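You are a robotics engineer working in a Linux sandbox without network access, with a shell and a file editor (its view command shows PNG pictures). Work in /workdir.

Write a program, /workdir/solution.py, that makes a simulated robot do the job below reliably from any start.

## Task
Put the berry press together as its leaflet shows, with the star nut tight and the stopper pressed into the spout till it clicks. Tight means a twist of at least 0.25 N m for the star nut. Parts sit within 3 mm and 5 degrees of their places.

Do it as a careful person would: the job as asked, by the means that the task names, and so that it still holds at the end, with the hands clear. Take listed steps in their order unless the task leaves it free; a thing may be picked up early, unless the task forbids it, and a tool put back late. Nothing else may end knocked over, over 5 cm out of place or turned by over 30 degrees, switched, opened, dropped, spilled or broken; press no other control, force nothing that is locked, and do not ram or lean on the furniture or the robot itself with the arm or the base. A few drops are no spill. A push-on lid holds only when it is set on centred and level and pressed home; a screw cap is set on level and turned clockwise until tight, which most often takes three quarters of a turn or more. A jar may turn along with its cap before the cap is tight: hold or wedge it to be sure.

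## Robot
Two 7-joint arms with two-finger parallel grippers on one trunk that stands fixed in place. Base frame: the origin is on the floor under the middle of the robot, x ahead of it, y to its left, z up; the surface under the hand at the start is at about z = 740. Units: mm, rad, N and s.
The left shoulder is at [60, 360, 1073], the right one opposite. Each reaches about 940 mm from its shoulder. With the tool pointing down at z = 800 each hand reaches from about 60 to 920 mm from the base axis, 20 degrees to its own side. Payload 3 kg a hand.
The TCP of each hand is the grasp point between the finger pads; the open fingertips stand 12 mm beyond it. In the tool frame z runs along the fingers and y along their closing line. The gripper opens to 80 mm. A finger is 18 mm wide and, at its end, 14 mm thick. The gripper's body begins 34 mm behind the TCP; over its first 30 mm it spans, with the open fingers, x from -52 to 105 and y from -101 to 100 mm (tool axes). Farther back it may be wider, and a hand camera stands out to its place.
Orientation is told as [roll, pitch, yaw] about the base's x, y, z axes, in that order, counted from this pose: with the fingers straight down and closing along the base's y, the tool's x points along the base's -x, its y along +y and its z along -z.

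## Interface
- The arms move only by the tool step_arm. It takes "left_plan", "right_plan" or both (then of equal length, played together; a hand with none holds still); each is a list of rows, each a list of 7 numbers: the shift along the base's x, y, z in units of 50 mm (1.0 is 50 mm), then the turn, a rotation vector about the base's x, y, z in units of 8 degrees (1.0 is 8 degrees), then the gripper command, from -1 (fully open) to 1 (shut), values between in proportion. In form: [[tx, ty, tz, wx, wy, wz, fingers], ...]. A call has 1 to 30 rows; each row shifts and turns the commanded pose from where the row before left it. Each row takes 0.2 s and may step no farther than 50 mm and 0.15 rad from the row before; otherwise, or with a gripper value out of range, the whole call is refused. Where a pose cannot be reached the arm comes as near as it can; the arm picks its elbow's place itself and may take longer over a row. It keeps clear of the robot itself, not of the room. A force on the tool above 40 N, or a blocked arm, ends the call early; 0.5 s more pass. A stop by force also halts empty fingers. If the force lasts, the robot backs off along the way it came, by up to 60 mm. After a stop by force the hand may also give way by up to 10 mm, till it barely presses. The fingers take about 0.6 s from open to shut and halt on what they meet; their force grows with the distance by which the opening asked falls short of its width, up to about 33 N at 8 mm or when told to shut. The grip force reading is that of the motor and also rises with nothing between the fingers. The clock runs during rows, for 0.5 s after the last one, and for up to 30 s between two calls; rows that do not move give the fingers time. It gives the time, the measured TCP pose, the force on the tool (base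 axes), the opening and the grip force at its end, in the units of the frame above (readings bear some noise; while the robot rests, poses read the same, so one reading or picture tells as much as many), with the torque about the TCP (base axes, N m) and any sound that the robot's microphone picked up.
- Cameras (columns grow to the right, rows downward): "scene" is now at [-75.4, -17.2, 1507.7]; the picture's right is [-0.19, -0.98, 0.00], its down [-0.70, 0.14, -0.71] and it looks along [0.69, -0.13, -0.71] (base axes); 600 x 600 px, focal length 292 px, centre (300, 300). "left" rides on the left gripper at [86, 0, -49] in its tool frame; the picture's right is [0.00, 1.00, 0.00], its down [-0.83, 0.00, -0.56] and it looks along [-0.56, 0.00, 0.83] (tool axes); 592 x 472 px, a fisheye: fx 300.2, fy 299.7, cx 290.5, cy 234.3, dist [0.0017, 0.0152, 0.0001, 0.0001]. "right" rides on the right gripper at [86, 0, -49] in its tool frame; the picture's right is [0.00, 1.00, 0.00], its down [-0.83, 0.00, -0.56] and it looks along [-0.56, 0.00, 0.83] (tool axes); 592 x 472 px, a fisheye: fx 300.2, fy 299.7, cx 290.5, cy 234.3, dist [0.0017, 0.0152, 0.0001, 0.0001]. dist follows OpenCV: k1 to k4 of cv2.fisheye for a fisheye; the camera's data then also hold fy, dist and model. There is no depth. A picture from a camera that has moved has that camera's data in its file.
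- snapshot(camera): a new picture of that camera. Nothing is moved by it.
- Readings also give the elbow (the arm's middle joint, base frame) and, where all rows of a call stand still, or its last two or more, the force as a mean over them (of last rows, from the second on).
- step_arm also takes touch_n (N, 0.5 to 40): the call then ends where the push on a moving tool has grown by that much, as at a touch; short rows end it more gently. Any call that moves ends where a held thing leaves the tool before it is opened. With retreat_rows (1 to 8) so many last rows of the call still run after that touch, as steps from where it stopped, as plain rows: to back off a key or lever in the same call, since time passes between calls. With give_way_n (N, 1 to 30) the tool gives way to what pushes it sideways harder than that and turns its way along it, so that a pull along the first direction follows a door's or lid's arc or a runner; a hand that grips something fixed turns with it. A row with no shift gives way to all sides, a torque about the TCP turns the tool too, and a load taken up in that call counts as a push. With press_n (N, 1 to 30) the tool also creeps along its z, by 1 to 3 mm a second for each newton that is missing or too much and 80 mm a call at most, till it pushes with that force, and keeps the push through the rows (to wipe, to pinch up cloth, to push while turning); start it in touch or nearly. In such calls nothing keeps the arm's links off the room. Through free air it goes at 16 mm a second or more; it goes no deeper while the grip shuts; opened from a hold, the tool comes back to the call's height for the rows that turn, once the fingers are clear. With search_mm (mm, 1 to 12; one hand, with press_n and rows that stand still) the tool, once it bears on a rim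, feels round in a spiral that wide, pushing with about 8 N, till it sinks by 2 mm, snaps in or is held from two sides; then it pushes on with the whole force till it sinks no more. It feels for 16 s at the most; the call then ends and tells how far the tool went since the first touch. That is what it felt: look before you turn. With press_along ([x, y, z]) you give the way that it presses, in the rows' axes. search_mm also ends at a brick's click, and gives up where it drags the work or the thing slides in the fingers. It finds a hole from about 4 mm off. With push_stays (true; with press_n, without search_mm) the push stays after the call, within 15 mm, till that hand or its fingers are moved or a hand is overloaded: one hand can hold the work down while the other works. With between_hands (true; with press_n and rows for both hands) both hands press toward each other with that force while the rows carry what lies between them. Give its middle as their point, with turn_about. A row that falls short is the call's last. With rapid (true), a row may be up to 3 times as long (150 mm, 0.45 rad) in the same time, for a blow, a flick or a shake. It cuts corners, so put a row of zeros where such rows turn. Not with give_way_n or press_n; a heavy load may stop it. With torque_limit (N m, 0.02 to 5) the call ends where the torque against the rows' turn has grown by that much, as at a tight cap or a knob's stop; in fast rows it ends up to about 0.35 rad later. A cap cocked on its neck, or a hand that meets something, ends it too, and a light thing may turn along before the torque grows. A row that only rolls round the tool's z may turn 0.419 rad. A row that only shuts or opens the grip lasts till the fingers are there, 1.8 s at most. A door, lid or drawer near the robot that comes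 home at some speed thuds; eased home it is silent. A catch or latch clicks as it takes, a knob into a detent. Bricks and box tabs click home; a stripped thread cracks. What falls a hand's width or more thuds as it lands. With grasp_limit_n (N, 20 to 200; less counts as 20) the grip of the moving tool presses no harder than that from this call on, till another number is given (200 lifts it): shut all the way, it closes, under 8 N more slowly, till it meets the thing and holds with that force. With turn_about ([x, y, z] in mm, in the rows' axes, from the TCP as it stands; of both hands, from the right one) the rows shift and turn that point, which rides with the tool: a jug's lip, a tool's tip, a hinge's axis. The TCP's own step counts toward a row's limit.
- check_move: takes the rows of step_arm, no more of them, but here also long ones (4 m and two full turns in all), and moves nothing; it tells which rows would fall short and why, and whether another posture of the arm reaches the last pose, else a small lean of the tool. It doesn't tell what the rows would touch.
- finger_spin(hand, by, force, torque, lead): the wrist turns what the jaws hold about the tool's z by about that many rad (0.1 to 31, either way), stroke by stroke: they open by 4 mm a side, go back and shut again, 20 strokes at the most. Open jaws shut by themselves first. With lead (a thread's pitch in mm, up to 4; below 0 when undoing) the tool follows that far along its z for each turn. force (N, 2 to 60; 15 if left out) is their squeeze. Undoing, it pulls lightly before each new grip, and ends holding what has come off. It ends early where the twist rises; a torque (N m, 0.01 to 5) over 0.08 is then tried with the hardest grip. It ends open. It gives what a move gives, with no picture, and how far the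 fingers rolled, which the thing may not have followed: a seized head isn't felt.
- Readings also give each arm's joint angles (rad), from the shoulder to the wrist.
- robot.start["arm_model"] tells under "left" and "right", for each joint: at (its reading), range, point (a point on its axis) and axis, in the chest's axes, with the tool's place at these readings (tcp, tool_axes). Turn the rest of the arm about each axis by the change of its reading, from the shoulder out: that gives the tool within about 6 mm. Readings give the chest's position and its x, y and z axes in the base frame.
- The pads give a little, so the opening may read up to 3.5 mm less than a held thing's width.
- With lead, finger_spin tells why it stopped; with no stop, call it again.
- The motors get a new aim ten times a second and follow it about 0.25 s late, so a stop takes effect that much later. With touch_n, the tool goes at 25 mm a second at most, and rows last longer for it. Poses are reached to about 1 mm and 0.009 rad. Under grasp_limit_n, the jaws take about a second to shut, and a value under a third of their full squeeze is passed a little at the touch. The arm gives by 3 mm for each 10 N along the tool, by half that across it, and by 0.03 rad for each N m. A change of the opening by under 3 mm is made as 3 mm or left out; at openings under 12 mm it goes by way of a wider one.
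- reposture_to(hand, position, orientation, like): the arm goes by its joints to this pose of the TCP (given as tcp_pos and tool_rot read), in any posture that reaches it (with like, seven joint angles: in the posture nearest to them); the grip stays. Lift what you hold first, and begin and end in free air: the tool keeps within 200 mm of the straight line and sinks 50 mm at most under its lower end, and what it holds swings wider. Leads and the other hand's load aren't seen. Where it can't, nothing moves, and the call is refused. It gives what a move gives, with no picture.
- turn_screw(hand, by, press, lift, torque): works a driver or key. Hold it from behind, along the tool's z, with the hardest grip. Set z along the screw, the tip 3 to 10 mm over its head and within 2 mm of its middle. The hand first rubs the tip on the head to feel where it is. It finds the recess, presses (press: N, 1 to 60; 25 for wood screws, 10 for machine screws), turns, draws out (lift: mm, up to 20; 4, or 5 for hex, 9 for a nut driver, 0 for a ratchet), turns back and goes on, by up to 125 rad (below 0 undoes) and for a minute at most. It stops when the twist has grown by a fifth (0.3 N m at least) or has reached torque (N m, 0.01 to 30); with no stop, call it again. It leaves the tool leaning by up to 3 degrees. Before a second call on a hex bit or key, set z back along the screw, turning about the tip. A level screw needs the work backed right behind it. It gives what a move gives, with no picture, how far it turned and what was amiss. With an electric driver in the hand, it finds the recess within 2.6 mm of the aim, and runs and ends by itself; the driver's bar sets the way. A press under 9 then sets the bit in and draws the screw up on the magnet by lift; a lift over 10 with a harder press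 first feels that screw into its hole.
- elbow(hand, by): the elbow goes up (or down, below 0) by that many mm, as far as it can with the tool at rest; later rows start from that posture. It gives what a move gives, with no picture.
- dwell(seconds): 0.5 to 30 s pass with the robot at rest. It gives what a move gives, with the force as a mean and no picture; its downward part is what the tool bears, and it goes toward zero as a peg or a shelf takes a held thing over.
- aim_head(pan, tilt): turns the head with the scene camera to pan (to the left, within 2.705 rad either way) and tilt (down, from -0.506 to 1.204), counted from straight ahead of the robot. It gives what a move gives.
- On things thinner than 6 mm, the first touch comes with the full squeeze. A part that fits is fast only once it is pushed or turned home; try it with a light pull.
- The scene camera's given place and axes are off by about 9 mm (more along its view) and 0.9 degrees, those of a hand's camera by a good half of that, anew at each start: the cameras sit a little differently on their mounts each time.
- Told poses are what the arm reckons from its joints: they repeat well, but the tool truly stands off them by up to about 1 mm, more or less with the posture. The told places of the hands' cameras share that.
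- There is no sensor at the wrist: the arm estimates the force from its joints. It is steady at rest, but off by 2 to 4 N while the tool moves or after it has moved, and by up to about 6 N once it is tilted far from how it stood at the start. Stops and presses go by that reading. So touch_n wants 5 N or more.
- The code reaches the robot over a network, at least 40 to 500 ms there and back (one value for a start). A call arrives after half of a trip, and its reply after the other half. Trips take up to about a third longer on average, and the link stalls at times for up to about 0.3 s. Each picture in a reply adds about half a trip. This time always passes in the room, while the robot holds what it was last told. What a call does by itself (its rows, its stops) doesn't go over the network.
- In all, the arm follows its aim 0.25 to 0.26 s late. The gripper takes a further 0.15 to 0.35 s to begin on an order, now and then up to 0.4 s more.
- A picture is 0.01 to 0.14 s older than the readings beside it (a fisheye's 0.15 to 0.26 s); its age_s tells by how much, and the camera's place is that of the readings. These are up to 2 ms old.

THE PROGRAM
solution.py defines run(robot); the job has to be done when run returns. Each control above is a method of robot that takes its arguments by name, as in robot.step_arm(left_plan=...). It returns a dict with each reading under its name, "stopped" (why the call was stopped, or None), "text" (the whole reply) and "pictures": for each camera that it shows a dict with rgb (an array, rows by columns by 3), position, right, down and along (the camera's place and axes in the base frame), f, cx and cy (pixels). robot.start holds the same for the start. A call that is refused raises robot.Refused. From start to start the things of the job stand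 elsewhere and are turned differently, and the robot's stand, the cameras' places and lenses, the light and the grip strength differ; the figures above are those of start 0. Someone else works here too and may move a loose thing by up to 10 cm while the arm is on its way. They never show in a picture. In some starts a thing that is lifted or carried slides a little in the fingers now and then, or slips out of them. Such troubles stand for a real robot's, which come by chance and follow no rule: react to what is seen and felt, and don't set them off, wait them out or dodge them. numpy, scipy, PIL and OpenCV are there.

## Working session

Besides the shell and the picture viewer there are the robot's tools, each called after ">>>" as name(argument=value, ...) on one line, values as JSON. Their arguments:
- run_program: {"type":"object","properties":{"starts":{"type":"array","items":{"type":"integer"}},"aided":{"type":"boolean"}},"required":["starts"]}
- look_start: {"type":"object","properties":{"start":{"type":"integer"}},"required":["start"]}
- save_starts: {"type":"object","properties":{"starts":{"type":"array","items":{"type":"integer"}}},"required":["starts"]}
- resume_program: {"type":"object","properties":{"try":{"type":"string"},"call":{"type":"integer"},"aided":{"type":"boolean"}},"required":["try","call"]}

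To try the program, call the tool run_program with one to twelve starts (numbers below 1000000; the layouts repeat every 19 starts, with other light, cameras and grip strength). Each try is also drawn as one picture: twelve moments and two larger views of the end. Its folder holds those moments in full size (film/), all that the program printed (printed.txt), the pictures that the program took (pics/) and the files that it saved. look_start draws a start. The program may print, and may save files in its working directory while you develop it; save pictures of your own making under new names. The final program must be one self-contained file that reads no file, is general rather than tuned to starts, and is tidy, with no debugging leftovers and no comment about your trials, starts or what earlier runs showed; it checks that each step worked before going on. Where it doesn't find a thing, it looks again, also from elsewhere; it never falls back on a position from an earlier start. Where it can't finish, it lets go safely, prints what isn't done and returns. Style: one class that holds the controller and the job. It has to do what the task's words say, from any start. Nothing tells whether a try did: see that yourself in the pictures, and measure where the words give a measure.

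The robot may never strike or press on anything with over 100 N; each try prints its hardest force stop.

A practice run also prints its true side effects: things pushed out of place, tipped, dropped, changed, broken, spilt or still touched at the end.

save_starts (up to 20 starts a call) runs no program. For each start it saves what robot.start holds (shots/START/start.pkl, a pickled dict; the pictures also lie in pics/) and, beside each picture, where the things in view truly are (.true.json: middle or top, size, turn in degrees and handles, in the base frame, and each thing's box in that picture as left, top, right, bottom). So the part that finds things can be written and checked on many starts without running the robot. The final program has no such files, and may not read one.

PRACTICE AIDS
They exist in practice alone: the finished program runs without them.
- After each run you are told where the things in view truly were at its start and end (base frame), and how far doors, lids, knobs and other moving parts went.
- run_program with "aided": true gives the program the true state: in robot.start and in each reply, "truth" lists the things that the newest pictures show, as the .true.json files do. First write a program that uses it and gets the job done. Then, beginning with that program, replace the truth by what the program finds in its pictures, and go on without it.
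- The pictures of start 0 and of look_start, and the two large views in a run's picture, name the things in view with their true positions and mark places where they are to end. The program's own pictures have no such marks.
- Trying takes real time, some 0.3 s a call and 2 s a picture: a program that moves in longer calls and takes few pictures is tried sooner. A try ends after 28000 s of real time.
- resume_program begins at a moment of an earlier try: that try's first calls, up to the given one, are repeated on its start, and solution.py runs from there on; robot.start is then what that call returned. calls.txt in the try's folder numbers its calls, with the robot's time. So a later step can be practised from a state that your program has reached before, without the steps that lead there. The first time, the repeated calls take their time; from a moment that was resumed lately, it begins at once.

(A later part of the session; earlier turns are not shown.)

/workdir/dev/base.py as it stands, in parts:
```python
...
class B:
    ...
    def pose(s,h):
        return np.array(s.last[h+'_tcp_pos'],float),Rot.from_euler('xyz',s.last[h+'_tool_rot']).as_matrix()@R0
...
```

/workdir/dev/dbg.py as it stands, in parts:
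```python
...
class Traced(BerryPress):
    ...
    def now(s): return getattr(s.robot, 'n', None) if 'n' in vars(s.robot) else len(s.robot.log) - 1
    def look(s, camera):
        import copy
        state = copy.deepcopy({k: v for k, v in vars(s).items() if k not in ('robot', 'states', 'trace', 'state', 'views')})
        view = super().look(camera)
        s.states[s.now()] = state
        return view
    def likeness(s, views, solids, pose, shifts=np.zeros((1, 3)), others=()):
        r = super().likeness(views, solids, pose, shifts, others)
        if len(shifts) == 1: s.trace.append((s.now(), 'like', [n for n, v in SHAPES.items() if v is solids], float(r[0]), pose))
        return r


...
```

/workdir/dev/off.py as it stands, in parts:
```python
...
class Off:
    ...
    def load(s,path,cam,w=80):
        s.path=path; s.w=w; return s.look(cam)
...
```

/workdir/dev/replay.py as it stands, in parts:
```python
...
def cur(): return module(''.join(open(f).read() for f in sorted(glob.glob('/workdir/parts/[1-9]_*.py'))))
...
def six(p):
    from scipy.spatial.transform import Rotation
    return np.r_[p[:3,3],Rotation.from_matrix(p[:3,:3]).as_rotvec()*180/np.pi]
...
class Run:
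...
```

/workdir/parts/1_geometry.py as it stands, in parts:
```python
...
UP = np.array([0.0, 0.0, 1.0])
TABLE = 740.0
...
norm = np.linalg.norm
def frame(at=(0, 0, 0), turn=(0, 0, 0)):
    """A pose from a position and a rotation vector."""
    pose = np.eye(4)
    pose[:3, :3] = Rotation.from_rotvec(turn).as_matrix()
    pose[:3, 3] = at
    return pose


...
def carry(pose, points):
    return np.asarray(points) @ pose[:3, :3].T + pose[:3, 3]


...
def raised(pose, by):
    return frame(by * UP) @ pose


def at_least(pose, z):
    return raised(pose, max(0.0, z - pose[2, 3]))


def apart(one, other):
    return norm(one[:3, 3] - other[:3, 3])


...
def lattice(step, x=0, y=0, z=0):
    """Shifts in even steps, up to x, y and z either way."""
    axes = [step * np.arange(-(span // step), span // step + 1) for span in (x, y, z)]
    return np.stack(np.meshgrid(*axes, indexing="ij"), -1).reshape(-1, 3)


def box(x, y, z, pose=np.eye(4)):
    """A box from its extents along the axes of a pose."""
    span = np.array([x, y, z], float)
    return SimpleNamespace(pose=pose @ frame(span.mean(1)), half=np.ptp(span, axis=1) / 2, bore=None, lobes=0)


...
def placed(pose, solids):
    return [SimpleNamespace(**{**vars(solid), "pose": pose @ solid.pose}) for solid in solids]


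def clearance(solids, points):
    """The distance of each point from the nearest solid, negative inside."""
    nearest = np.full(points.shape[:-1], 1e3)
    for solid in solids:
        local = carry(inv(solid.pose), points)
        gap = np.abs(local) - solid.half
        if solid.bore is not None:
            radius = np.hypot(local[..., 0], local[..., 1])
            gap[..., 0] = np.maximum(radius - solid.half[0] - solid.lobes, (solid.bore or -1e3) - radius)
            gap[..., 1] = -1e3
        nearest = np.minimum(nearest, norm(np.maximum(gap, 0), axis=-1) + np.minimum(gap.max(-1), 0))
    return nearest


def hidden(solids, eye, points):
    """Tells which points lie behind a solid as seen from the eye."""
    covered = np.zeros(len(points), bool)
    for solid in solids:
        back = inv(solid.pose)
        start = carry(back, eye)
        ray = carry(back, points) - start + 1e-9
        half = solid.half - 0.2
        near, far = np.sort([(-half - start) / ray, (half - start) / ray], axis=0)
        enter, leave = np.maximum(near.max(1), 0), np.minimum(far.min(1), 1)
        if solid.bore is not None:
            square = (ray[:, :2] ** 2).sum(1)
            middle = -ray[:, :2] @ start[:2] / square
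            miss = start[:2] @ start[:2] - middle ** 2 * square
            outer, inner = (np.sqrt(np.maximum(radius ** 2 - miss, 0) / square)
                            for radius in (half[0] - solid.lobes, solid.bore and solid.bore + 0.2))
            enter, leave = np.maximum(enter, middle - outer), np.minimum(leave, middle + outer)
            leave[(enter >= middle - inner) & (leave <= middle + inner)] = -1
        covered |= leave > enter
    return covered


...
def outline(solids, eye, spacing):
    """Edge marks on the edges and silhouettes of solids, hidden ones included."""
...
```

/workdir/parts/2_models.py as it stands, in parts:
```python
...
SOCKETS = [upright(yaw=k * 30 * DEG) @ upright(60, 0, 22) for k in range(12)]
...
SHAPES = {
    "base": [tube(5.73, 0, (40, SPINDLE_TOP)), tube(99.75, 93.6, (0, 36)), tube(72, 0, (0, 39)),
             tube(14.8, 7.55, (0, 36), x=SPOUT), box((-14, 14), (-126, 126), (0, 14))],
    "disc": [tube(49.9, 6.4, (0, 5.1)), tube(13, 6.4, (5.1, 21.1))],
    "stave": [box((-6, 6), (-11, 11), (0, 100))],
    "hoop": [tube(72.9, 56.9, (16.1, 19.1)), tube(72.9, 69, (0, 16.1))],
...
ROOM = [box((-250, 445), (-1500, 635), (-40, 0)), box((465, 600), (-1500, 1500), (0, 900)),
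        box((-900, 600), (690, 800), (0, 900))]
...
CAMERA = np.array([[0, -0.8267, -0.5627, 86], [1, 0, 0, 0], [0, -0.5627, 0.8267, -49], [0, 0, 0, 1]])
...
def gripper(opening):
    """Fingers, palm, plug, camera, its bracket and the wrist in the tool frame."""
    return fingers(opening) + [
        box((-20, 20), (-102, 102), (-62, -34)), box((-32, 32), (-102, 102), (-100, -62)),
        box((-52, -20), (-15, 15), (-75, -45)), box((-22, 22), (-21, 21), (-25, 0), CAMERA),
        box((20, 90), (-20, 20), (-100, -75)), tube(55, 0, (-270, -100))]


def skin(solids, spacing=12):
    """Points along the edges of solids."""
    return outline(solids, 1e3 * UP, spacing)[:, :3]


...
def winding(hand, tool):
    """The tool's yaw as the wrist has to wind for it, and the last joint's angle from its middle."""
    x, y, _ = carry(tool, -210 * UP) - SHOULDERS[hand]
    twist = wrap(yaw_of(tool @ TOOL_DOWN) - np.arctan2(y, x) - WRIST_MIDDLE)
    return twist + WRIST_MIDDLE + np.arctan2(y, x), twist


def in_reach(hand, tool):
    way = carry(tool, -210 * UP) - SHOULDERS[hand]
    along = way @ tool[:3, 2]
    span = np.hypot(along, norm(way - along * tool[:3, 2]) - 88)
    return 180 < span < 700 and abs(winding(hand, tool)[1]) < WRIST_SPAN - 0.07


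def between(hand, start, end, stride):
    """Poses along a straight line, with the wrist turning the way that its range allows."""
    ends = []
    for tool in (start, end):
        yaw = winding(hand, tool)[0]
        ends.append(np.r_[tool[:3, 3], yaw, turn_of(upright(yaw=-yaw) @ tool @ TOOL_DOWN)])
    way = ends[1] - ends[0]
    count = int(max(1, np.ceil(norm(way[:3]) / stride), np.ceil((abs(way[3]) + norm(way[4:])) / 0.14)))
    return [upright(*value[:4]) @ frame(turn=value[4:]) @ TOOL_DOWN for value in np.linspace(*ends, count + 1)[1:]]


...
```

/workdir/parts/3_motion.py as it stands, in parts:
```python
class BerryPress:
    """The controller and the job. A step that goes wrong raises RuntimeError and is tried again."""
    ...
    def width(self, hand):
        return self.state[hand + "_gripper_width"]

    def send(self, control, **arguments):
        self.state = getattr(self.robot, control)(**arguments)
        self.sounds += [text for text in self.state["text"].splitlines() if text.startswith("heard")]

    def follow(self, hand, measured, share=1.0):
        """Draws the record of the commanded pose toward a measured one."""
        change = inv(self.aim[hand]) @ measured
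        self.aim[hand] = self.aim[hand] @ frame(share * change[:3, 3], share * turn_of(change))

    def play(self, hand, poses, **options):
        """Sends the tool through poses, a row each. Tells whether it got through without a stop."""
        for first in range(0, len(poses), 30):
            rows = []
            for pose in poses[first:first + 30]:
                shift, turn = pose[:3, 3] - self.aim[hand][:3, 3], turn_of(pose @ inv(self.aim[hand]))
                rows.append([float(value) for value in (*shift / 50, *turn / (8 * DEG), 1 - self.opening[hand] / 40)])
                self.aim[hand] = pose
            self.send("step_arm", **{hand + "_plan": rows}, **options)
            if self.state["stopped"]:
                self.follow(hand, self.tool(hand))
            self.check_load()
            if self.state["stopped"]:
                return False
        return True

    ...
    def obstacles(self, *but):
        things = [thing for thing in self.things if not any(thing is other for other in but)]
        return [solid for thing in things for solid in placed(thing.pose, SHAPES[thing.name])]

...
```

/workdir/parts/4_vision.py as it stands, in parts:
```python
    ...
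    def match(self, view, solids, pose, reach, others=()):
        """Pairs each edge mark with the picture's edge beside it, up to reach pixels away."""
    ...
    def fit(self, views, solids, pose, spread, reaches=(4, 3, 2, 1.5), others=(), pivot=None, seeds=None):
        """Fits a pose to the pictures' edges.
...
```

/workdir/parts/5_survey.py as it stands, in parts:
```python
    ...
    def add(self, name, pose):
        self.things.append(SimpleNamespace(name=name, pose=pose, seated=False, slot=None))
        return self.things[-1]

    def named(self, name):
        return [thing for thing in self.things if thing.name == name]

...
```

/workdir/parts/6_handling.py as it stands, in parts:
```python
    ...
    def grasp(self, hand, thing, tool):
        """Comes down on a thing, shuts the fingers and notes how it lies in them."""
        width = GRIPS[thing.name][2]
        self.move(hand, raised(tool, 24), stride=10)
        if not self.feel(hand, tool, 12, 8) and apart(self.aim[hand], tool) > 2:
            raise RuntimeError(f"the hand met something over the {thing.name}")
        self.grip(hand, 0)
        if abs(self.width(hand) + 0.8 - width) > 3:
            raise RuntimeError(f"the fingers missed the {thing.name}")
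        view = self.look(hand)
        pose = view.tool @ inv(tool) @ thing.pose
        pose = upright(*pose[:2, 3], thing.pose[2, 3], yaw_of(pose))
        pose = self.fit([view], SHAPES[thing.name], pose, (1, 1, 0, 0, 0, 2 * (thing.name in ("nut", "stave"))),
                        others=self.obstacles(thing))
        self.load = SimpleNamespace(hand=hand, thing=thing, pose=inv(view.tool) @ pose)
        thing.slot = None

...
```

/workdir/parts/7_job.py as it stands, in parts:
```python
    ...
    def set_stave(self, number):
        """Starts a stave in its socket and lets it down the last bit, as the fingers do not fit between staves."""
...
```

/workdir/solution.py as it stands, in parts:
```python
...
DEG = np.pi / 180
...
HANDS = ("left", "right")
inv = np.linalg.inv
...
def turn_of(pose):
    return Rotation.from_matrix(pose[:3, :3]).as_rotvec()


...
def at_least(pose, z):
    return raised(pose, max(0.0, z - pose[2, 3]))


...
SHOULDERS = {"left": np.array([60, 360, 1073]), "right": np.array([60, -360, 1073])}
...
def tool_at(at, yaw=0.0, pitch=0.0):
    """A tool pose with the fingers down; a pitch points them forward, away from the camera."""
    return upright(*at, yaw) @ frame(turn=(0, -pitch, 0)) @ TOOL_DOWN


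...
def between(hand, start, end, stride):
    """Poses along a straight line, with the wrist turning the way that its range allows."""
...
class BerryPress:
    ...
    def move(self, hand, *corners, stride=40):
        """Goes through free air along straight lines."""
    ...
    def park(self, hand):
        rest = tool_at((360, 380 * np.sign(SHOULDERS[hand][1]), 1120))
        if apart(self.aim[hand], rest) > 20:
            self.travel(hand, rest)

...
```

View /workdir/view/a.png

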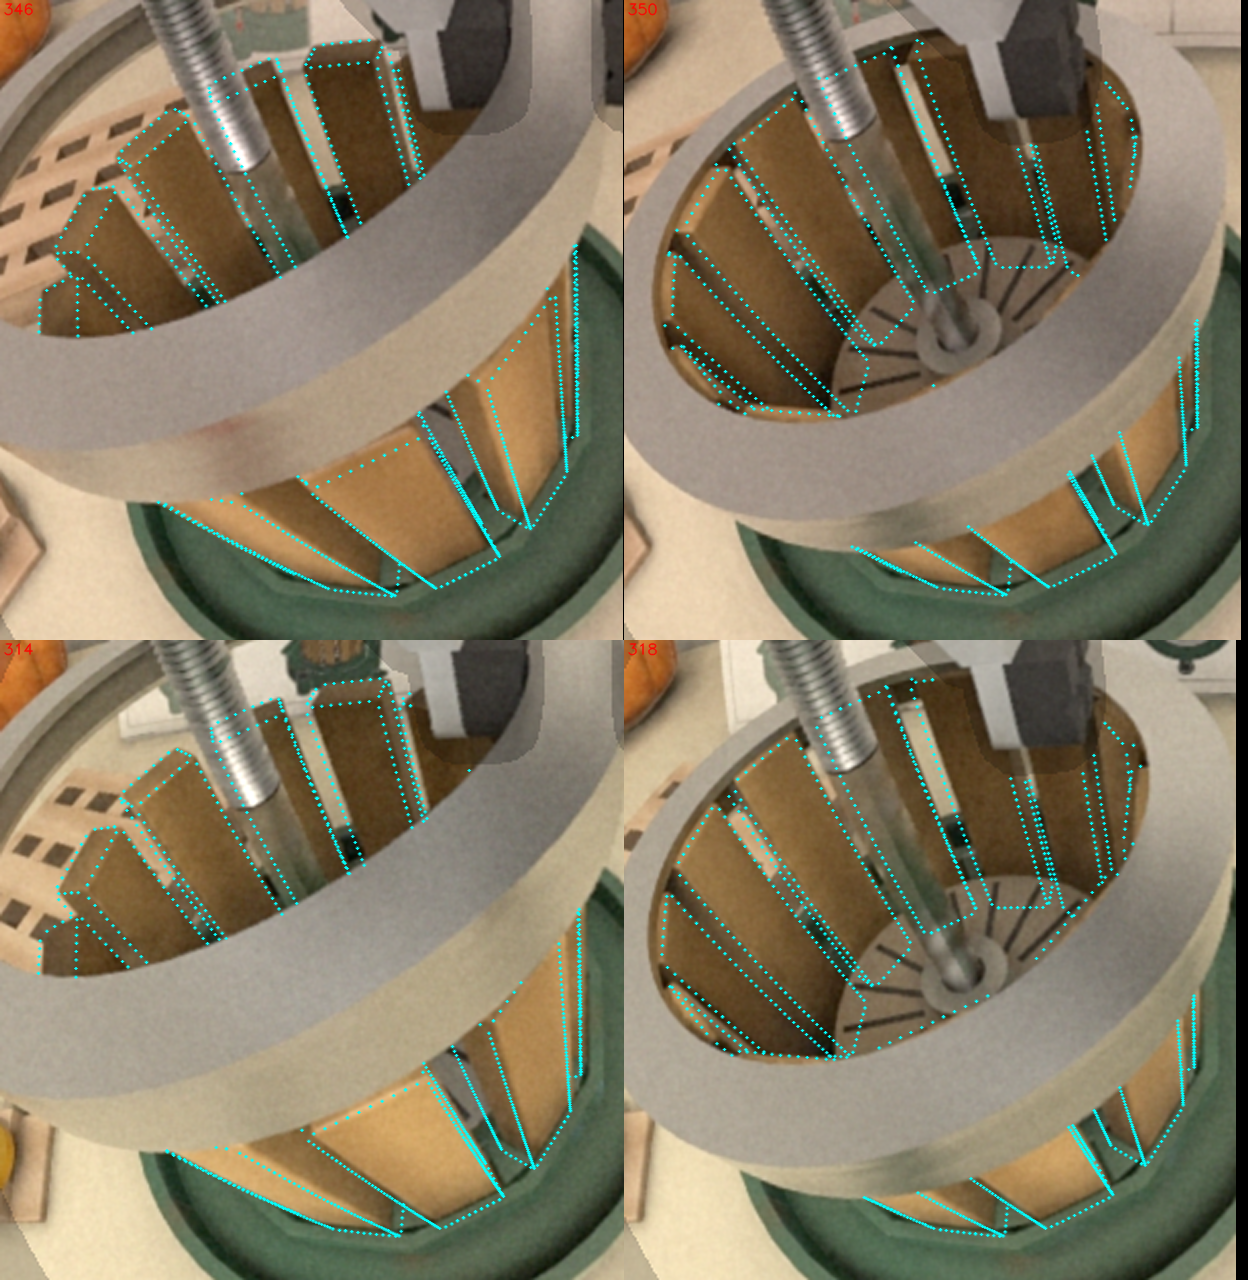

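```bash
cd /workdir
cat > dev/exp.sh <<'EOF'
#!/bin/sh
# dev/exp.sh FILE : parts + dbg + FILE (which may override Traced methods)
cd /workdir; cat parts/[1-9]_*.py dev/dbg.py "$1" > solution.py; python3 -m py_compile solution.py && rm -rf __pycache__
EOF
cat > dev/e1.py <<'EOF'


def assemble(s):
    import pickle
    for hand in HANDS:
        s.move(hand, at_least(s.aim[hand], 1080)); s.park(hand)
    rng = np.random.default_rng(0); out = []
    for k in range(500):
        hand = HANDS[k % 2]; sign = np.sign(SHOULDERS[hand][1])
        at = (rng.uniform(230, 900), sign * rng.uniform(-350, 620), rng.choice([762, 800, 850, 900, 960]))
        tool = tool_at(at, rng.uniform(-np.pi, np.pi), rng.choice([0, 0, 20, 45, -20, -45, -45, -70]) * DEG)
        poses = [s.aim[hand], *between(hand, s.aim[hand], at_least(tool, 1000), 60), tool]
        rows = [[float(v) for v in (*(b[:3, 3] - a[:3, 3]) / 50, *turn_of(b @ inv(a)) / (8 * DEG), -1)] for a, b in zip(poses, poses[1:])]
        if len(rows) > 30: continue
        r = s.robot.check_move(**{hand + '_plan': rows}); out.append((hand, tool, len(rows), r['text']))
    print(list(r)); pickle.dump(out, open('reach.pkl', 'wb'))
Traced.assemble = assemble
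EOF
sh dev/exp.sh dev/e1.py
```

```text
(no output)
```

>>> run_program(starts=[0])

```text
start 0: the program ran to its end; ended at 167 s after 470 calls; force stops 0; side effects: none; picture: runs/020_start0/film.png
truly, at the start (base frame, mm): oak stave middle [639.0, 258.0, 796.0], turned -98.0 degrees; oak stave middle [633.0, 219.0, 796.0], turned -98.0 degrees; oak stave middle [627.0, 179.0, 796.0], turned -98.0 degrees; oak stave middle [622.0, 140.0, 796.0], turned -98.0 degrees; oak stave middle [681.0, 252.0, 796.0], turned -98.0 degrees; oak stave middle [675.0, 213.0, 796.0], turned -98.0 degrees; oak stave middle [669.0, 173.0, 796.0], turned -98.0 degrees; oak stave middle [663.0, 133.0, 796.0], turned -98.0 degrees; oak stave middle [722.0, 246.0, 796.0], turned -98.0 degrees; oak stave middle [716.0, 207.0, 796.0], turned -98.0 degrees; oak stave middle [710.0, 167.0, 796.0], turned -98.0 degrees; oak stave middle [705.0, 127.0, 796.0], turned -98.0 degrees; drain disc middle [462.0, -237.0, 750.0], turned 135.0 degrees; beech plunger middle [441.0, -451.0, 766.0], turned 154.0 degrees; basket hoop middle [663.0, -254.0, 749.0], turned 119.0 degrees; walnut spacer middle [665.0, -433.0, 751.0], turned -83.0 degrees
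truly, at the end (base frame, mm): oak stave middle [639.0, 258.0, 796.0], turned -98.0 degrees; oak stave middle [633.0, 219.0, 796.0], turned -98.0 degrees; oak stave middle [627.0, 179.0, 796.0], turned -98.0 degrees; oak stave middle [622.0, 140.0, 796.0], turned -98.0 degrees; oak stave middle [681.0, 252.0, 796.0], turned -98.0 degrees; oak stave middle [675.0, 213.0, 796.0], turned -98.0 degrees; oak stave middle [669.0, 173.0, 796.0], turned -98.0 degrees; oak stave middle [663.0, 133.0, 796.0], turned -98.0 degrees; oak stave middle [722.0, 246.0, 796.0], turned -98.0 degrees; oak stave middle [716.0, 207.0, 796.0], turned -98.0 degrees; oak stave middle [710.0, 167.0, 796.0], turned -98.0 degrees; oak stave middle [705.0, 127.0, 796.0], turned -98.0 degrees; drain disc middle [462.0, -237.0, 750.0], turned 135.0 degrees; beech plunger middle [441.0, -451.0, 766.0], turned 154.0 degrees; basket hoop middle [663.0, -254.0, 749.0], turned 119.0 degrees; walnut spacer middle [665.0, -433.0, 751.0], turned -83.0 degrees
['stopped', 'text', 'right hand would fall short', 'pictures']
```

```bash
cd /workdir && cat > dev/r2.py <<'EOF'
from replay import *
import re,collections
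m=cur(); d=pickle.load(open(sorted(glob.glob('runs/*/reach.pkl'))[-1],'rb'))
c=collections.Counter(re.sub(r'-?[\d.]+','N',x[3])[:260] for x in d)
for k,v in c.most_common(7): print(v,k)
EOF
python3 dev/r2.py
```

```text
290 every row is in reach
13 left hand would fall short: row N, N, N (row N: the arm is stretched; short by N mm and N rad; no clear posture reaches the last pose from here)
9 left hand would fall short: row N, N, N, N (row N: the arm is stretched; short by N mm and N rad; no clear posture reaches the last pose from here)
8 right hand would fall short: row N, N, N (row N: the arm is stretched; short by N mm and N rad; no clear posture reaches the last pose from here)
8 right hand would fall short: row N, N, N, N (row N: the arm is stretched; short by N mm and N rad; no clear posture reaches the last pose from here)
8 right hand would fall short: row N, N, N, N, N (row N: the arm is stretched; short by N mm and N rad; no clear posture reaches the last pose from here)
6 left hand would fall short: row N, N, N, N, N (row N: the arm is stretched; short by N mm and N rad; no clear posture reaches the last pose from here)
```

```bash
cd /workdir && cat > dev/r2.py <<'EOF'
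from replay import *
import re,collections
m=cur(); d=pickle.load(open(sorted(glob.glob('runs/*/reach.pkl'))[-1],'rb'))
rows=[]
for hand,tool,n,text in d:
    way=m.carry(tool,-210*m.UP)-m.SHOULDERS[hand]; along=way@tool[:3,2]; off=np.linalg.norm(way-along*tool[:3,2]); span=np.hypot(along,off-88)
    ok='every row' in text; last=not ok and re.search(r'\b%d \(row'%n,text) is not None
    why=re.findall(r'row \d+: ([^;]*);',text); sh=re.findall(r'short by ([\d.]+) mm and ([\d.]+)',text)
    pitch=np.degrees(np.arcsin(-tool[2,0]))
    rows.append((span,ok,last,m.in_reach(hand,tool),hand[0],tool[:3,3].round(),round(pitch),round(m.winding(hand,tool)[1],2),round(along),round(off),why[:1],sh[:1]))
rows.sort(key=lambda r:r[0])
print(collections.Counter((r[1],r[3]) for r in rows))
for r in rows:
    if r[1]!=r[3] and r[3]: print(round(r[0]),'last' if r[2] else 'mid',*r[4:])
print('ok but not in_reach',[(round(r[0]),r[7]) for r in rows if r[1] and not r[3]])
print('small spans ok',[round(r[0]) for r in rows if r[1] and r[0]<300])
EOF
python3 dev/r2.py | cut -c1-150
```

```text
Counter({(True, np.True_): 259, (False, np.False_): 144, (False, np.True_): 32, (True, np.False_): 31})
185 last r [ 240. -197.  762.] 0 1.73 101 243 ['joint 2, 4 at its end (1 is at the shoulder)'] [('178.0', '0.0')]
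186 last r [ 312. -377.  762.] -70 -1.12 114 235 ['joint 4 at its end (1 is at the shoulder)'] [('4.0', '0.087')]
188 last r [ 304. -256.  762.] 45 1.46 188 92 ['joint 2, 4 at its end (1 is at the shoulder)'] [('6.0', '0.035')]
189 last l [323. 333. 800.] -45 -2.38 170 7 ['joint 4 at its end (1 is at the shoulder)'] [('4.0', '0.105')]
211 last r [ 341. -174.  800.] -20 -2.45 161 224 ['joint 2, 7 at its end (1 is at the shoulder)'] [('5.0', '0.052')]
211 last r [ 345. -468.  762.] 45 2.0 169 214 ['joint 2, 4 at its end (1 is at the shoulder)'] [('9.0', '0.052')]
231 last r [ 376. -343.  900.] 0 -2.46 -37 316 ['joint 2, 7 at its end (1 is at the shoulder)'] [('8.0', '0.175')]
246 last r [ 261. -435.  762.] -70 1.82 -30 332 ["the arm would meet the robot's body"] [('11.0', '0.122')]
302 last r [ 424. -440.  762.] 0 -2.69 101 373 ['joint 2, 7 at its end (1 is at the shoulder)'] [('6.0', '0.157')]
341 last r [ 449. -216.  960.] 0 -2.73 -97 415 ['joint 2, 7 at its end (1 is at the shoulder)'] [('10.0', '0.14')]
400 last r [257. 162. 800.] -70 -2.65 398 125 ["the arm would meet the robot's body"] [('200.0', '0.0')]
451 last r [ 436. -108.  960.] 20 -2.7 -247 465 ['joint 2, 7 at its end (1 is at the shoulder)'] [('4.0', '0.035')]
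512 last r [543.  -7. 900.] 0 -2.43 -37 599 ['joint 7 at its end (1 is at the shoulder)'] [('6.0', '0.035')]
533 mid r [312. 276. 960.] -20 -2.53 127 605 ['joint 7 at its end (1 is at the shoulder)'] [('32.0', '0.105')]
546 last r [729. -90. 800.] -45 -2.78 464 375 ['joint 7 at its end (1 is at the shoulder)'] [('4.0', '0.035')]
587 last r [304. 317. 762.] -20 -1.98 315 583 ['joint 7 at its end (1 is at the shoulder)'] [('9.0', '0.017')]
590 last r [279. 333. 762.] -20 -2.43 330 577 ["the arm would meet the robot's body"] [('25.0', '0.07')]
602 last r [595.  69. 800.] 0 -2.71 63 686 ['joint 2, 7 at its end (1 is at the shoulder)'] [('9.0', '0.052')]
611 last r [328. 122. 900.] -45 1.26 -410 542 ['the arm would meet the other arm'] [('22.0', '0.07')]
625 last r [403. 256. 762.] 0 -1.82 101 705 ['the arm would meet the other arm'] [('16.0', '0.035')]
632 last l [ 280. -325.  850.] 0 -0.24 13 720 ['the arm would meet the other arm'] [('11.0', '0.035')]
646 last r [475. 248. 850.] -45 2.29 21 733 ['the arm would meet the other arm'] [('13.0', '0.052')]
676 last l [ 444. -168.  800.] -45 -0.02 -277 705 ['the arm would meet the other arm'] [('10.0', '0.035')]
679 last r [309. 134. 850.] -70 1.28 -544 494 ['the arm would meet the other arm'] [('11.0', '0.035')]
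679 last r [613. 275. 762.] -70 -2.56 678 133 ['joint 2, 5 at its end (1 is at the shoulder)'] [('49.0', '0.017')]
684 last r [248. 208. 900.] -45 0.67 -506 548 ['the arm would meet the other arm'] [('15.0', '0.035')]
684 last l [ 560. -320.  850.] 45 1.82 326 689 ['the arm would meet the other arm'] [('25.0', '0.035')]
684 mid l [ 435. -126.  762.] -45 0.33 -356 672 ['the arm would meet the other arm'] [('18.0', '0.052')]
693 last r [330. 265. 762.] -45 1.71 -208 749 ['the arm would meet the other arm'] [('26.0', '0.087')]
693 mid l [ 240. -216.  960.] -45 0.96 -547 513 ['the arm would meet the other arm'] [('18.0', '0.035')]
694 last r [650. 275. 762.] -45 -2.41 622 395 ['joint 7 at its end (1 is at the shoulder)'] [('14.0', '0.052')]
696 mid r [ 837. -332.  960.] 0 -2.6 -97 778 ['joint 7 at its end (1 is at the shoulder)'] [('21.0', '0.14')]
ok but not in_reach [(231, np.float64(-3.02)), (280, np.float64(3.04)), (293, np.float64(-2.9)), (341, np.float64(2.82)), (343, np.float64(2.8)), (348
small spans ok [204, 206, 209, 209, 221, 223, 224, 226, 228, 230, 231, 231, 232, 234, 235, 235, 238, 242, 249, 251, 254, 261, 261, 274, 275, 275, 280,
```

```bash
cd /workdir
cat > dev/r2.py <<'EOF'
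from replay import *
for st in range(2,12):
    r=Run(f'019_start{st}'); ks=sorted(r.states); out=[]
    first={}
    for k in ks:
        for i,t in enumerate(r.states[k]['things']):
            if t.name in('base','stave','block') or t.seated: continue
            key=(t.name,i)
            if key in first and np.linalg.norm(first[key][:2]-t.pose[:2,3])>3 and t.pose[2,3]<760: out.append((k,t.name,(t.pose[:2,3]-first[key][:2]).round()))
            first[key]=t.pose[:3,3]
    print(st,out,[t.name for t in r.states[ks[16]]['things'] if t.name!='stave'].__len__())
# camera-inside seat check
for st in (2,3,6,8):
    r=Run(f'019_start{st}'); m=r.m; k=[t[0] for t in r.trace if t[1]=='>sits'][-1]; bp,v=r.at(k)
    n=sum(t.seated for t in bp.named('stave')); seat=bp.base['left']@m.SOCKETS[n]; th=[t for t in bp.named('stave') if not t.seated and t.slot is None][0]
    oth=bp.obstacles(th); so=m.SHAPES['stave']
    print(st,bp.likeness([v],so,seat,m.lattice(1,0,0,12)[8:],oth).round(2), six(m.inv(seat)@bp.fit([v],so,seat,(.7,.7,2,1,1,0),(3,2,1.5),oth)))
EOF
python3 dev/r2.py
```

```text
2 [] 13
3 [] 13
4 [] 13
5 [] 13
6 [] 13
7 [] 13
8 [] 13
9 [] 13
10 [] 13
11 [] 13
2 [0.43 0.45 0.45 0.41 0.35 0.3  0.29 0.29 0.3  0.29 0.3  0.29 0.28 0.28 0.28 0.27 0.27] [-0.13  0.26 -1.56  0.23 -0.29 -0.  ]
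3 [0.27 0.3  0.38 0.45 0.48 0.48 0.4  0.32 0.3  0.29 0.29 0.28 0.28 0.28 0.26 0.27 0.27] [ 0.08 -0.27 -1.   -0.13  0.34  0.  ]
6 [0.37 0.38 0.4  0.51 0.55 0.56 0.51 0.45 0.39 0.35 0.32 0.32 0.32 0.31 0.32 0.3  0.28] [ 0.25 -0.31 -1.58 -0.39  0.74  0.  ]
8 [0.34 0.41 0.48 0.48 0.47 0.42 0.33 0.29 0.28 0.27 0.25 0.25 0.24 0.24 0.24 0.23 0.23] [ 0.02 -0.14 -1.1  -0.36  0.11 -0.  ]
```

```bash
cd /workdir && python3 - <<'EOF'
s=open('parts/1_geometry.py').read()
old=s[s.index("def clearance("):s.index("def hidden(")]
new='''def clearance(solids, points, limit=150.0):
    """The distance of each point from the nearest solid, negative inside and limit at most."""
    nearest = np.full(points.shape[:-1], limit)
    low, high = points.reshape(-1, 3).min(0, initial=1e4), points.reshape(-1, 3).max(0, initial=-1e4)
    for solid in solids:
        middle = solid.pose[:3, 3]
        if norm(middle - np.clip(middle, low, high)) > norm(solid.half) + limit:
            continue
        gap = np.abs((points - middle) @ solid.pose[:3, :3])
        if solid.bore is not None:
            radius = np.hypot(gap[..., 0], gap[..., 1])
            gap[..., 0] = np.maximum(radius - solid.lobes, solid.half[0] + (solid.bore or -1e3) - radius)
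            gap[..., 1] = -1e3
        gap -= solid.half
        nearest = np.minimum(nearest, norm(np.maximum(gap, 0), axis=-1) + np.minimum(gap.max(-1), 0))
    return nearest


'''
s=s.replace(old,new)
s=s.replace('''def at_least(''','''def backed(tool, by):
    return tool @ frame(-by * UP)


def at_least(''')
open('parts/1_geometry.py','w').write(s)

s=open('parts/2_models.py').read()
s=s.replace('"stave": [box((-6, 6), (-11, 11), (0, 100))]','"stave": [box((-6, 6), (-11, 11), (1, 99))]')
s=s.replace("return 180 < span < 700","return 240 < span < 700")
s=s.replace("""    count = int(max(1, np.ceil(norm(way[:3]) / stride), np.ceil((abs(way[3]) + norm(way[4:])) / 0.14)))
""","""    count = int(np.ceil(max(1, norm(way[:3]), 285 * (abs(way[3]) + norm(way[4:]))) / stride))
""")
s=s.replace('''"""Poses along a straight line, with the wrist turning the way that its range allows."""''','''"""Poses along a straight line, stride mm apart at most, with the wrist turning the way its range allows."""''')
s=s.replace('''    return outline(solids, 1e3 * UP, spacing)[:, :3]''','''    return outline(solids, 1e3 * UP, spacing)[:, :3] if solids else np.zeros((0, 3))''')
open('parts/2_models.py','w').write(s)

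s=open('parts/3_motion.py').read()
a=s.index("    def play(self"); 
s=s[:a]+'''    def rows(self, hand, poses):
        steps = zip([self.aim[hand], *poses], poses)
        return [[float(value) for value in (*(end - start)[:3, 3] / 50, *turn_of(end @ inv(start)) / (8 * DEG),
                                            1 - self.opening[hand] / 40)] for start, end in steps]

    def play(self, hand, poses, **options):
        """Sends the tool through poses, a row each. Tells whether it got through without a stop."""
        for first in range(0, len(poses), 30):
            batch = poses[first:first + 30]
            self.send("step_arm", **{hand + "_plan": self.rows(hand, batch)}, **options)
            self.aim[hand] = self.tool(hand) if self.state["stopped"] else batch[-1]
            self.check_load()
            if self.state["stopped"]:
                return False
        return True

    def check_load(self):
        if self.load and (self.width(self.load.hand) < self.load.width - 5 or "left the tool" in (self.state["stopped"] or "")):
            thing = self.let_go()
            thing.lost = True
            raise RuntimeError(f"the {thing.name} slipped out of the fingers")

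    def let_go(self):
        """Notes that the held thing is on its own from where it is now."""
        load, self.load = self.load, None
        load.thing.pose = self.aim[load.hand] @ load.pose
        return load.thing

    def path(self, hand, corners, stride=40):
        corners = [self.aim[hand], *corners]
        return [pose for start, end in zip(corners, corners[1:]) if not np.allclose(start, end)
                for pose in between(hand, start, end, stride)]

    def move(self, hand, *corners, stride=40):
        """Goes through free air along straight lines."""
        if not self.play(hand, self.path(hand, corners, stride) + [corners[-1]]):
            raise RuntimeError(f"the {hand} arm was stopped on its way: {self.state['stopped']}")
        if "out of reach" in self.state["text"]:
            self.follow(hand, self.tool(hand))
            if apart(self.aim[hand], corners[-1]) > 6:
                raise RuntimeError(f"the {hand} arm fell short of its aim")

    def feel(self, hand, goal, speed, touch):
        """Goes to a pose at speed mm/s. Tells whether it got there without a push of touch newtons."""
        return self.play(hand, self.path(hand, [goal], speed / 5), touch_n=touch)

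    def grip(self, hand, opening):
        self.opening[hand] = opening
        self.play(hand, [self.aim[hand]])

    def reaches(self, hand, goal):
        """Tells whether the arm can come down to a pose from where it is."""
        if not (in_reach(hand, goal) and in_reach(hand, raised(goal, 50))):
            return False
        self.use(hand)
        poses = self.path(hand, [raised(self.aim[hand], 50), raised(goal, 100), goal], 110)
        return "short" not in self.robot.check_move(**{hand + "_plan": self.rows(hand, poses)})["text"]

    def obstacles(self, *but):
        """The solids of all things whose place is known, but for those named and the one held."""
        but = [*but, self.load and self.load.thing]
        things = [thing for thing in self.things if not thing.lost and not any(thing is other for other in but)]
        return [solid for thing in things for solid in placed(thing.pose, SHAPES[thing.name])]

    def gauge(self, moving, *but):
        """A function that tells how far solids that ride with the tool stay from everything at a tool pose."""
        fixed = self.obstacles(*but) + placed(self.bench, ROOM)
        points, corners = skin(moving, 9), skin(self.obstacles(*but), 9)

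        def room(tool):
            near = corners[norm(corners - tool[:3, 3], axis=1) < 220]
            return min(clearance(fixed, carry(tool, points), 30).min(),
                       clearance(moving, carry(inv(tool), near), 30).min(initial=30))

        return room

    def travel(self, hand, goal):
        """Goes to a pose over whatever stands between, no higher than need be but clear above loose parts."""
        moving = gripper(max(self.opening[hand], self.width(hand)))
        if self.load and self.load.hand == hand:
            moving += placed(self.load.pose, SHAPES[self.load.thing.name])
        room, points, heights = self.gauge(moving), skin(moving), []
        poses = [self.aim[hand], *between(hand, self.aim[hand], goal, 13)]
        for pose in poses:
            pose = raised(pose, max(0, TABLE + 60 - carry(pose, points)[:, 2].min()))
            while room(pose) < 14 and pose[2, 3] < 1150:
                pose = raised(pose, 10)
            heights.append(pose[2, 3])
        heights = np.minimum(np.maximum.accumulate(heights), np.maximum.accumulate(heights[::-1])[::-1])
        corners = [at_least(poses[k], heights[max(k - 4, 0):k + 5].max()) for k in (*range(0, len(poses), 3), len(poses) - 1)]
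        self.move(hand, *corners, goal)

    def park(self, hand):
        rest = tool_at((370, 410 * np.sign(SHOULDERS[hand][1]), 1130))
        if apart(self.aim[hand], rest) > 20:
            self.travel(hand, rest)

    def use(self, hand):
        """Gets the other hand out of the way."""
        self.park(HANDS[hand == "left"])

    def view_of(self, hand, point, distance, yaw=0.0, pitch=0.0):
        """A picture with this point in its middle."""
        turn = tool_at((0, 0, 0), yaw, pitch)
        self.use(hand)
        self.travel(hand, frame(point - carry(turn @ CAMERA, distance * UP)) @ turn)
        return self.look(hand)

    def views_round(self, point):
        """Pictures of a place from above and from all sides that a hand can get to."""
        hand = min(HANDS, key=lambda hand: norm(point - SHOULDERS[hand]))
        self.use(hand)
        self.opening[hand] = 80
        room, views = self.gauge(gripper(80)), []
        for side in (-110, 110j, 110, -110j, 0):
            eye = (point[0] + side.real, point[1] + side.imag, TABLE + 300)
            for yaw, pitch in ((0, -25), (50, -25), (-50, -25), (0, 0), (120, -25), (-120, -25)):
                turn = tool_at((0, 0, 0), yaw * DEG, pitch * DEG)
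                tool = frame(eye - (turn @ CAMERA)[:3, 3]) @ turn
                if room(tool) > 14 and self.reaches(hand, tool):
                    self.travel(hand, tool)
                    views.append(self.look(hand))
                    break
        return views

'''
open('parts/3_motion.py','w').write(s)
s=open('parts/5_survey.py').read()
s=s.replace("seated=False, slot=None","seated=False, lost=False, slot=None")
open('parts/5_survey.py','w').write(s)
s=open('parts/6_handling.py').read()
s=s.replace("pose=inv(view.tool) @ pose)\n        thing.slot","pose=inv(view.tool) @ pose, width=self.width(hand))\n        thing.slot")
open('parts/6_handling.py','w').write(s)
EOF
grep -n "out of reach" -r runs/019_start5/*.txt | head -2; python3 - <<'EOF'
import pickle,collections,re
c=collections.Counter()
import glob
for f in glob.glob('/workdir/runs/01[789]*/log.pkl'):
    for n,k,r in pickle.load(open(f,'rb')):
        for t in r.get('text','').splitlines():
            if not re.match(r'(left|right)_|time_s|chest|head p',t): c[re.sub(r'-?\d[\d.]*','N',t)[:200]]+=1
for k,v in c.most_common(20): print(v,k)
EOF
```

```text
1434 left joints allow a turn about the tool's z of: [N, N]
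1101 taken
335 right joints allow a turn about the tool's z of: [N, N]
27 stopped in row N (left hand): the force on the tool changed by as much as was asked; the commanded pose now lies on the row's line, as far along as the tool got
11 heard: thud
6 fingers rolled: N
6 strokes: N
3 stopped in row N (left hand): the held thing left the tool; the commanded pose is now the measured one
2 right hand out of reach, approached as far as the arm can: row N (row N: the arm would meet the robot's body; short by N mm and N rad)
2 stopped: the twist at the wrist rose to the torque asked for
1 stopped in row N (right hand): the held thing left the tool; the commanded pose is now the measured one
1 heard: snap
```

```bash
cd /workdir && cat > dev/drop.py <<'EOF'


def play(s, hand, poses, **options):
    """test only: lets go of the load on purpose in mid travel"""
    k = getattr(s, 'drop_in', None)
    if k is None or not s.load or s.load.hand != hand or len(poses) < 6 or options: return BerryPress.play(s, hand, poses, **options)
    s.drop_in = None; k = min(k, len(poses) - 3); batch = poses[:k + 3]; rows = s.rows(hand, batch)
    for row in rows[k:]: row[6] = 1 - min(80, s.load.width + 14) / 40
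    s.send('step_arm', **{hand + '_plan': rows}); s.aim[hand] = s.tool(hand); s.opening[hand] = min(80, s.load.width + 14)
    thing = s.let_go(); thing.lost = True
    s.trace.append((s.now(), 'dropped', thing.name, k))
    raise RuntimeError(f'the {thing.name} was dropped for the test')
Traced.play = play
EOF
cat > dev/e2.py <<'EOF'


def assemble(s):
    rng = np.random.default_rng(int(s.robot.start['left_tcp_pos'][0] * 10))
    steps = s.steps(); steps[0][1](); steps[1][1]()
    rack = s.named('rack')[0].pose
    order = sorted(range(12), key=lambda k: -apart(s.bench @ SOCKETS[k], rack))
    jobs = [(lambda k=k: s.set_stave(k), n % 2 == 0) for n, k in enumerate(order)] + [(st[1], True) for st in steps[14:]]
    for job, drop in jobs:
        s.drop_in = int(rng.integers(0, 10)) if drop else None
        before = [t for t in s.things if t.lost]
        try: job()
        except RuntimeError as e:
            new = [t for t in s.things if t.lost and not any(t is b for b in before)]
            if not new:
                print(e)
                if s.load:
                    h = s.load.hand; s.move(h, raised(s.aim[h], 30)); s.grip(h, 60); t = s.let_go(); t.lost = True; new = [t]
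                else: continue
            t = new[0]; n = s.now()
            try: s.views_round(t.pose[:3, 3])
            except RuntimeError as e: print('views', e)
            s.trace.append((s.now(), 'sample', t.name, n, t.pose, s.state.get('truth'), [i for i, x in enumerate(s.things) if x is t][0]))
            t.name0 = t.name; t.seated = True
Traced.assemble = assemble
EOF
cat dev/drop.py dev/e2.py > /tmp/e.py; sh dev/exp.sh /tmp/e.py
```

```text
(no output)
```

>>> run_program(starts=[12,13,14,15], aided=true)

```text
start 12: the program ran to its end; ended at 659 s after 501 calls; force stops 0; side effects: bp nut on the floor; picture: runs/021_start12/film.png
truly, at the start (base frame, mm): oak stave middle [560.0, 424.0, 796.0], turned -102.0 degrees; oak stave middle [552.0, 385.0, 796.0], turned -102.0 degrees; oak stave middle [544.0, 346.0, 796.0], turned -102.0 degrees; oak stave middle [536.0, 307.0, 796.0], turned -102.0 degrees; oak stave middle [601.0, 416.0, 796.0], turned -102.0 degrees; oak stave middle [593.0, 377.0, 796.0], turned -102.0 degrees; oak stave middle [585.0, 338.0, 796.0], turned -102.0 degrees; oak stave middle [577.0, 298.0, 796.0], turned -102.0 degrees; oak stave middle [642.0, 407.0, 796.0], turned -102.0 degrees; oak stave middle [634.0, 368.0, 796.0], turned -102.0 degrees; oak stave middle [626.0, 329.0, 796.0], turned -102.0 degrees; oak stave middle [618.0, 290.0, 796.0], turned -102.0 degrees; drain disc middle [391.0, -76.0, 750.0], turned -65.0 degrees; beech plunger middle [362.0, -223.0, 766.0], turned 3.0 degrees; basket hoop middle [600.0, -130.0, 749.0], turned -175.0 degrees; walnut spacer middle [455.0, -340.0, 751.0], turned 178.0 degrees
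truly, at the end (base frame, mm): oak stave middle [540.0, 38.0, 812.0], turned -150.0 degrees; oak stave middle [382.0, 208.0, 746.0], turned -3.0 degrees; oak stave middle [510.0, 30.0, 812.0], turned 180.0 degrees; oak stave middle [510.0, 143.0, 804.0], turned -90.0 degrees; oak stave middle [570.0, 90.0, 812.0], turned 90.0 degrees; oak stave middle [590.0, 357.0, 796.0], turned -102.0 degrees; oak stave middle [562.0, 59.0, 812.0], turned 60.0 degrees; oak stave middle [541.0, 237.0, 790.0], turned -98.0 degrees; oak stave middle [637.0, 388.0, 796.0], turned -101.0 degrees; oak stave middle [629.0, 349.0, 796.0], turned -101.0 degrees; oak stave middle [621.0, 310.0, 796.0], turned -101.0 degrees; oak stave middle [613.0, 271.0, 796.0], turned -101.0 degrees; drain disc middle [510.0, 90.0, 790.0], turned -98.0 degrees; beech plunger middle [428.0, -58.0, 766.0], turned -7.0 degrees; basket hoop middle [583.0, -90.0, 749.0], turned -175.0 degrees; walnut spacer middle [464.0, -281.0, 751.0], turned 177.0 degrees
the rack is not where it was
the rack is not where it was
the rack is not where it was
the rack is not where it was

start 13: the program ran to its end; ended at 1014 s after 692 calls; force stops 1, the hardest at 46 N; side effects: bp spacer0 on the floor; picture: runs/021_start13/film.png
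truly, at the start (base frame, mm): oak stave middle [479.0, 253.0, 796.0], turned -61.0 degrees; oak stave middle [498.0, 218.0, 796.0], turned -61.0 degrees; oak stave middle [517.0, 183.0, 796.0], turned -61.0 degrees; oak stave middle [537.0, 148.0, 796.0], turned -61.0 degrees; oak stave middle [516.0, 273.0, 796.0], turned -61.0 degrees; oak stave middle [535.0, 238.0, 796.0], turned -61.0 degrees; oak stave middle [554.0, 203.0, 796.0], turned -61.0 degrees; oak stave middle [573.0, 168.0, 796.0], turned -61.0 degrees; oak stave middle [552.0, 293.0, 796.0], turned -61.0 degrees; oak stave middle [572.0, 258.0, 796.0], turned -61.0 degrees; oak stave middle [591.0, 223.0, 796.0], turned -61.0 degrees; oak stave middle [610.0, 188.0, 796.0], turned -61.0 degrees; drain disc middle [381.0, -220.0, 750.0], turned -15.0 degrees; beech plunger middle [277.0, -437.0, 766.0], turned 178.0 degrees; basket hoop middle [565.0, -218.0, 749.0], turned -88.0 degrees; walnut spacer middle [410.0, -356.0, 751.0], turned 43.0 degrees
truly, at the end (base frame, mm): oak stave middle [497.0, -140.0, 751.0], turned -51.0 degrees; oak stave middle [416.0, 146.0, 746.0], turned -2.0 degrees; oak stave middle [497.0, -84.0, 783.0], turned 129.0 degrees; oak stave middle [503.0, -61.0, 786.0], turned -77.0 degrees; oak stave middle [518.0, 163.0, 777.0], turned -25.0 degrees; oak stave middle [520.0, -10.0, 812.0], turned 89.0 degrees; oak stave middle [449.0, 147.0, 754.0], turned 84.0 degrees; oak stave middle [515.0, 99.0, 751.0], turned 65.0 degrees; oak stave middle [550.0, 297.0, 797.0], turned -61.0 degrees; oak stave middle [557.0, 266.0, 816.0], turned -68.0 degrees; oak stave middle [512.0, 20.0, 812.0], turned 120.0 degrees; oak stave middle [490.0, 42.0, 812.0], turned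 150.0 degrees; drain disc middle [460.0, -9.0, 790.0], turned -35.0 degrees; beech plunger middle [296.0, -489.0, 766.0], turned 179.0 degrees; basket hoop middle [569.0, -217.0, 749.0], turned -88.0 degrees; walnut spacer middle [494.0, -180.0, 763.0], turned 133.0 degrees
the stave does not sit in its place
the left arm was stopped on its way: stopped in row 2 (left hand): the force on the tool passed its limit at 46 N (the readings are from after the stop); the commanded pose is now the measured one
the hand met something over the stave
the stave does not go into its place
views the left arm was stopped on its way: stopped in row 28 (left hand): the arm was blocked; the commanded pose is now the measured one

start 14: the program ran to its end; ended at 683 s after 549 calls; force stops 1, the hardest at 46 N; side effects: none; picture: runs/021_start14/film.png
truly, at the start (base frame, mm): oak stave middle [625.0, 296.0, 796.0], turned -128.0 degrees; oak stave middle [600.0, 265.0, 796.0], turned -128.0 degrees; oak stave middle [576.0, 233.0, 796.0], turned -128.0 degrees; oak stave middle [551.0, 202.0, 796.0], turned -128.0 degrees; oak stave middle [658.0, 270.0, 796.0], turned -128.0 degrees; oak stave middle [634.0, 239.0, 796.0], turned -128.0 degrees; oak stave middle [609.0, 207.0, 796.0], turned -128.0 degrees; oak stave middle [584.0, 176.0, 796.0], turned -128.0 degrees; oak stave middle [691.0, 245.0, 796.0], turned -128.0 degrees; oak stave middle [667.0, 213.0, 796.0], turned -128.0 degrees; oak stave middle [642.0, 182.0, 796.0], turned -128.0 degrees; oak stave middle [617.0, 150.0, 796.0], turned -128.0 degrees; drain disc middle [493.0, -240.0, 750.0], turned -72.0 degrees; beech plunger middle [454.0, -396.0, 766.0], turned -147.0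 degrees; basket hoop middle [662.0, -245.0, 749.0], turned -12.0 degrees; walnut spacer middle [691.0, -104.0, 751.0], turned 21.0 degrees
truly, at the end (base frame, mm): oak stave middle [590.0, -63.0, 812.0], turned 30.0 degrees; oak stave middle [485.0, 28.0, 784.0], turned -33.0 degrees; oak stave middle [560.0, -70.0, 812.0], turned 180.0 degrees; oak stave middle [429.0, 90.0, 746.0], turned -124.0 degrees; oak stave middle [623.0, -10.0, 812.0], turned 90.0 degrees; oak stave middle [650.0, 97.0, 746.0], turned 85.0 degrees; oak stave middle [612.0, -40.0, 812.0], turned 60.0 degrees; oak stave middle [501.0, 159.0, 751.0], turned -165.0 degrees; oak stave middle [682.0, 12.0, 746.0], turned 27.0 degrees; oak stave middle [557.0, 107.0, 778.0], turned 124.0 degrees; oak stave middle [615.0, 21.0, 812.0], turned 120.0 degrees; oak stave middle [590.0, 49.0, 788.0], turned -176.0 degrees; drain disc middle [559.0, -11.0, 790.0], turned -85.0 degrees; beech plunger middle [454.0, -396.0, 766.0], turned -147.0 degrees; basket hoop middle [662.0, -245.0, 749.0], turned -12.0 degrees; walnut spacer middle [674.0, -95.0, 751.0], turned 5.0 degrees
the left arm was stopped on its way: stopped in row 4 (left hand): the force on the tool passed its limit at 46 N (the readings are from after the stop); the commanded pose is now the measured one
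the left arm was stopped on its way: stopped in row 14 (left hand): the arm was blocked; the commanded pose is now the measured one
the left arm was stopped on its way: stopped in row 3 (left hand): the arm was blocked; the commanded pose is now the measured one
the left arm was stopped on its way: stopped in row 4 (left hand): the arm was blocked; the commanded pose is now the measured one

start 15: the program ran to its end; ended at 769 s after 592 calls; force stops 0; side effects: none; picture: runs/021_start15/film.png
truly, at the start (base frame, mm): oak stave middle [597.0, 261.0, 796.0], turned -66.0 degrees; oak stave middle [613.0, 225.0, 796.0], turned -66.0 degrees; oak stave middle [630.0, 188.0, 796.0], turned -66.0 degrees; oak stave middle [646.0, 152.0, 796.0], turned -66.0 degrees; oak stave middle [635.0, 278.0, 796.0], turned -66.0 degrees; oak stave middle [651.0, 242.0, 796.0], turned -66.0 degrees; oak stave middle [668.0, 205.0, 796.0], turned -66.0 degrees; oak stave middle [684.0, 169.0, 796.0], turned -66.0 degrees; oak stave middle [673.0, 296.0, 796.0], turned -66.0 degrees; oak stave middle [690.0, 259.0, 796.0], turned -66.0 degrees; oak stave middle [706.0, 223.0, 796.0], turned -66.0 degrees; oak stave middle [723.0, 186.0, 796.0], turned -66.0 degrees; drain disc middle [382.0, -135.0, 750.0], turned -37.0 degrees; beech plunger middle [501.0, -454.0, 766.0], turned -18.0 degrees; basket hoop middle [625.0, -217.0, 749.0], turned -79.0 degrees; walnut spacer middle [491.0, -154.0, 751.0], turned -87.0 degrees
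truly, at the end (base frame, mm): oak stave middle [590.0, -62.0, 812.0], turned 30.0 degrees; oak stave middle [453.0, 99.0, 746.0], turned 165.0 degrees; oak stave middle [560.0, -70.0, 812.0], turned 180.0 degrees; oak stave middle [564.0, 9.0, 835.0], turned -20.0 degrees; oak stave middle [620.0, -10.0, 812.0], turned 90.0 degrees; oak stave middle [518.0, 163.0, 746.0], turned 135.0 degrees; oak stave middle [612.0, -40.0, 812.0], turned 60.0 degrees; oak stave middle [584.0, 43.0, 794.0], turned -116.0 degrees; oak stave middle [631.0, 89.0, 769.0], turned 137.0 degrees; oak stave middle [676.0, 98.0, 760.0], turned -12.0 degrees; oak stave middle [612.0, 20.0, 812.0], turned 121.0 degrees; oak stave middle [710.0, 81.0, 746.0], turned 40.0 degrees; drain disc middle [559.0, -11.0, 790.0], turned -71.0 degrees; beech plunger middle [500.0, -454.0, 766.0], turned -18.0 degrees; basket hoop middle [598.0, -229.0, 749.0], turned -54.0 degrees; walnut spacer middle [494.0, -149.0, 751.0], turned -73.0 degrees
the stave does not sit in its place
```

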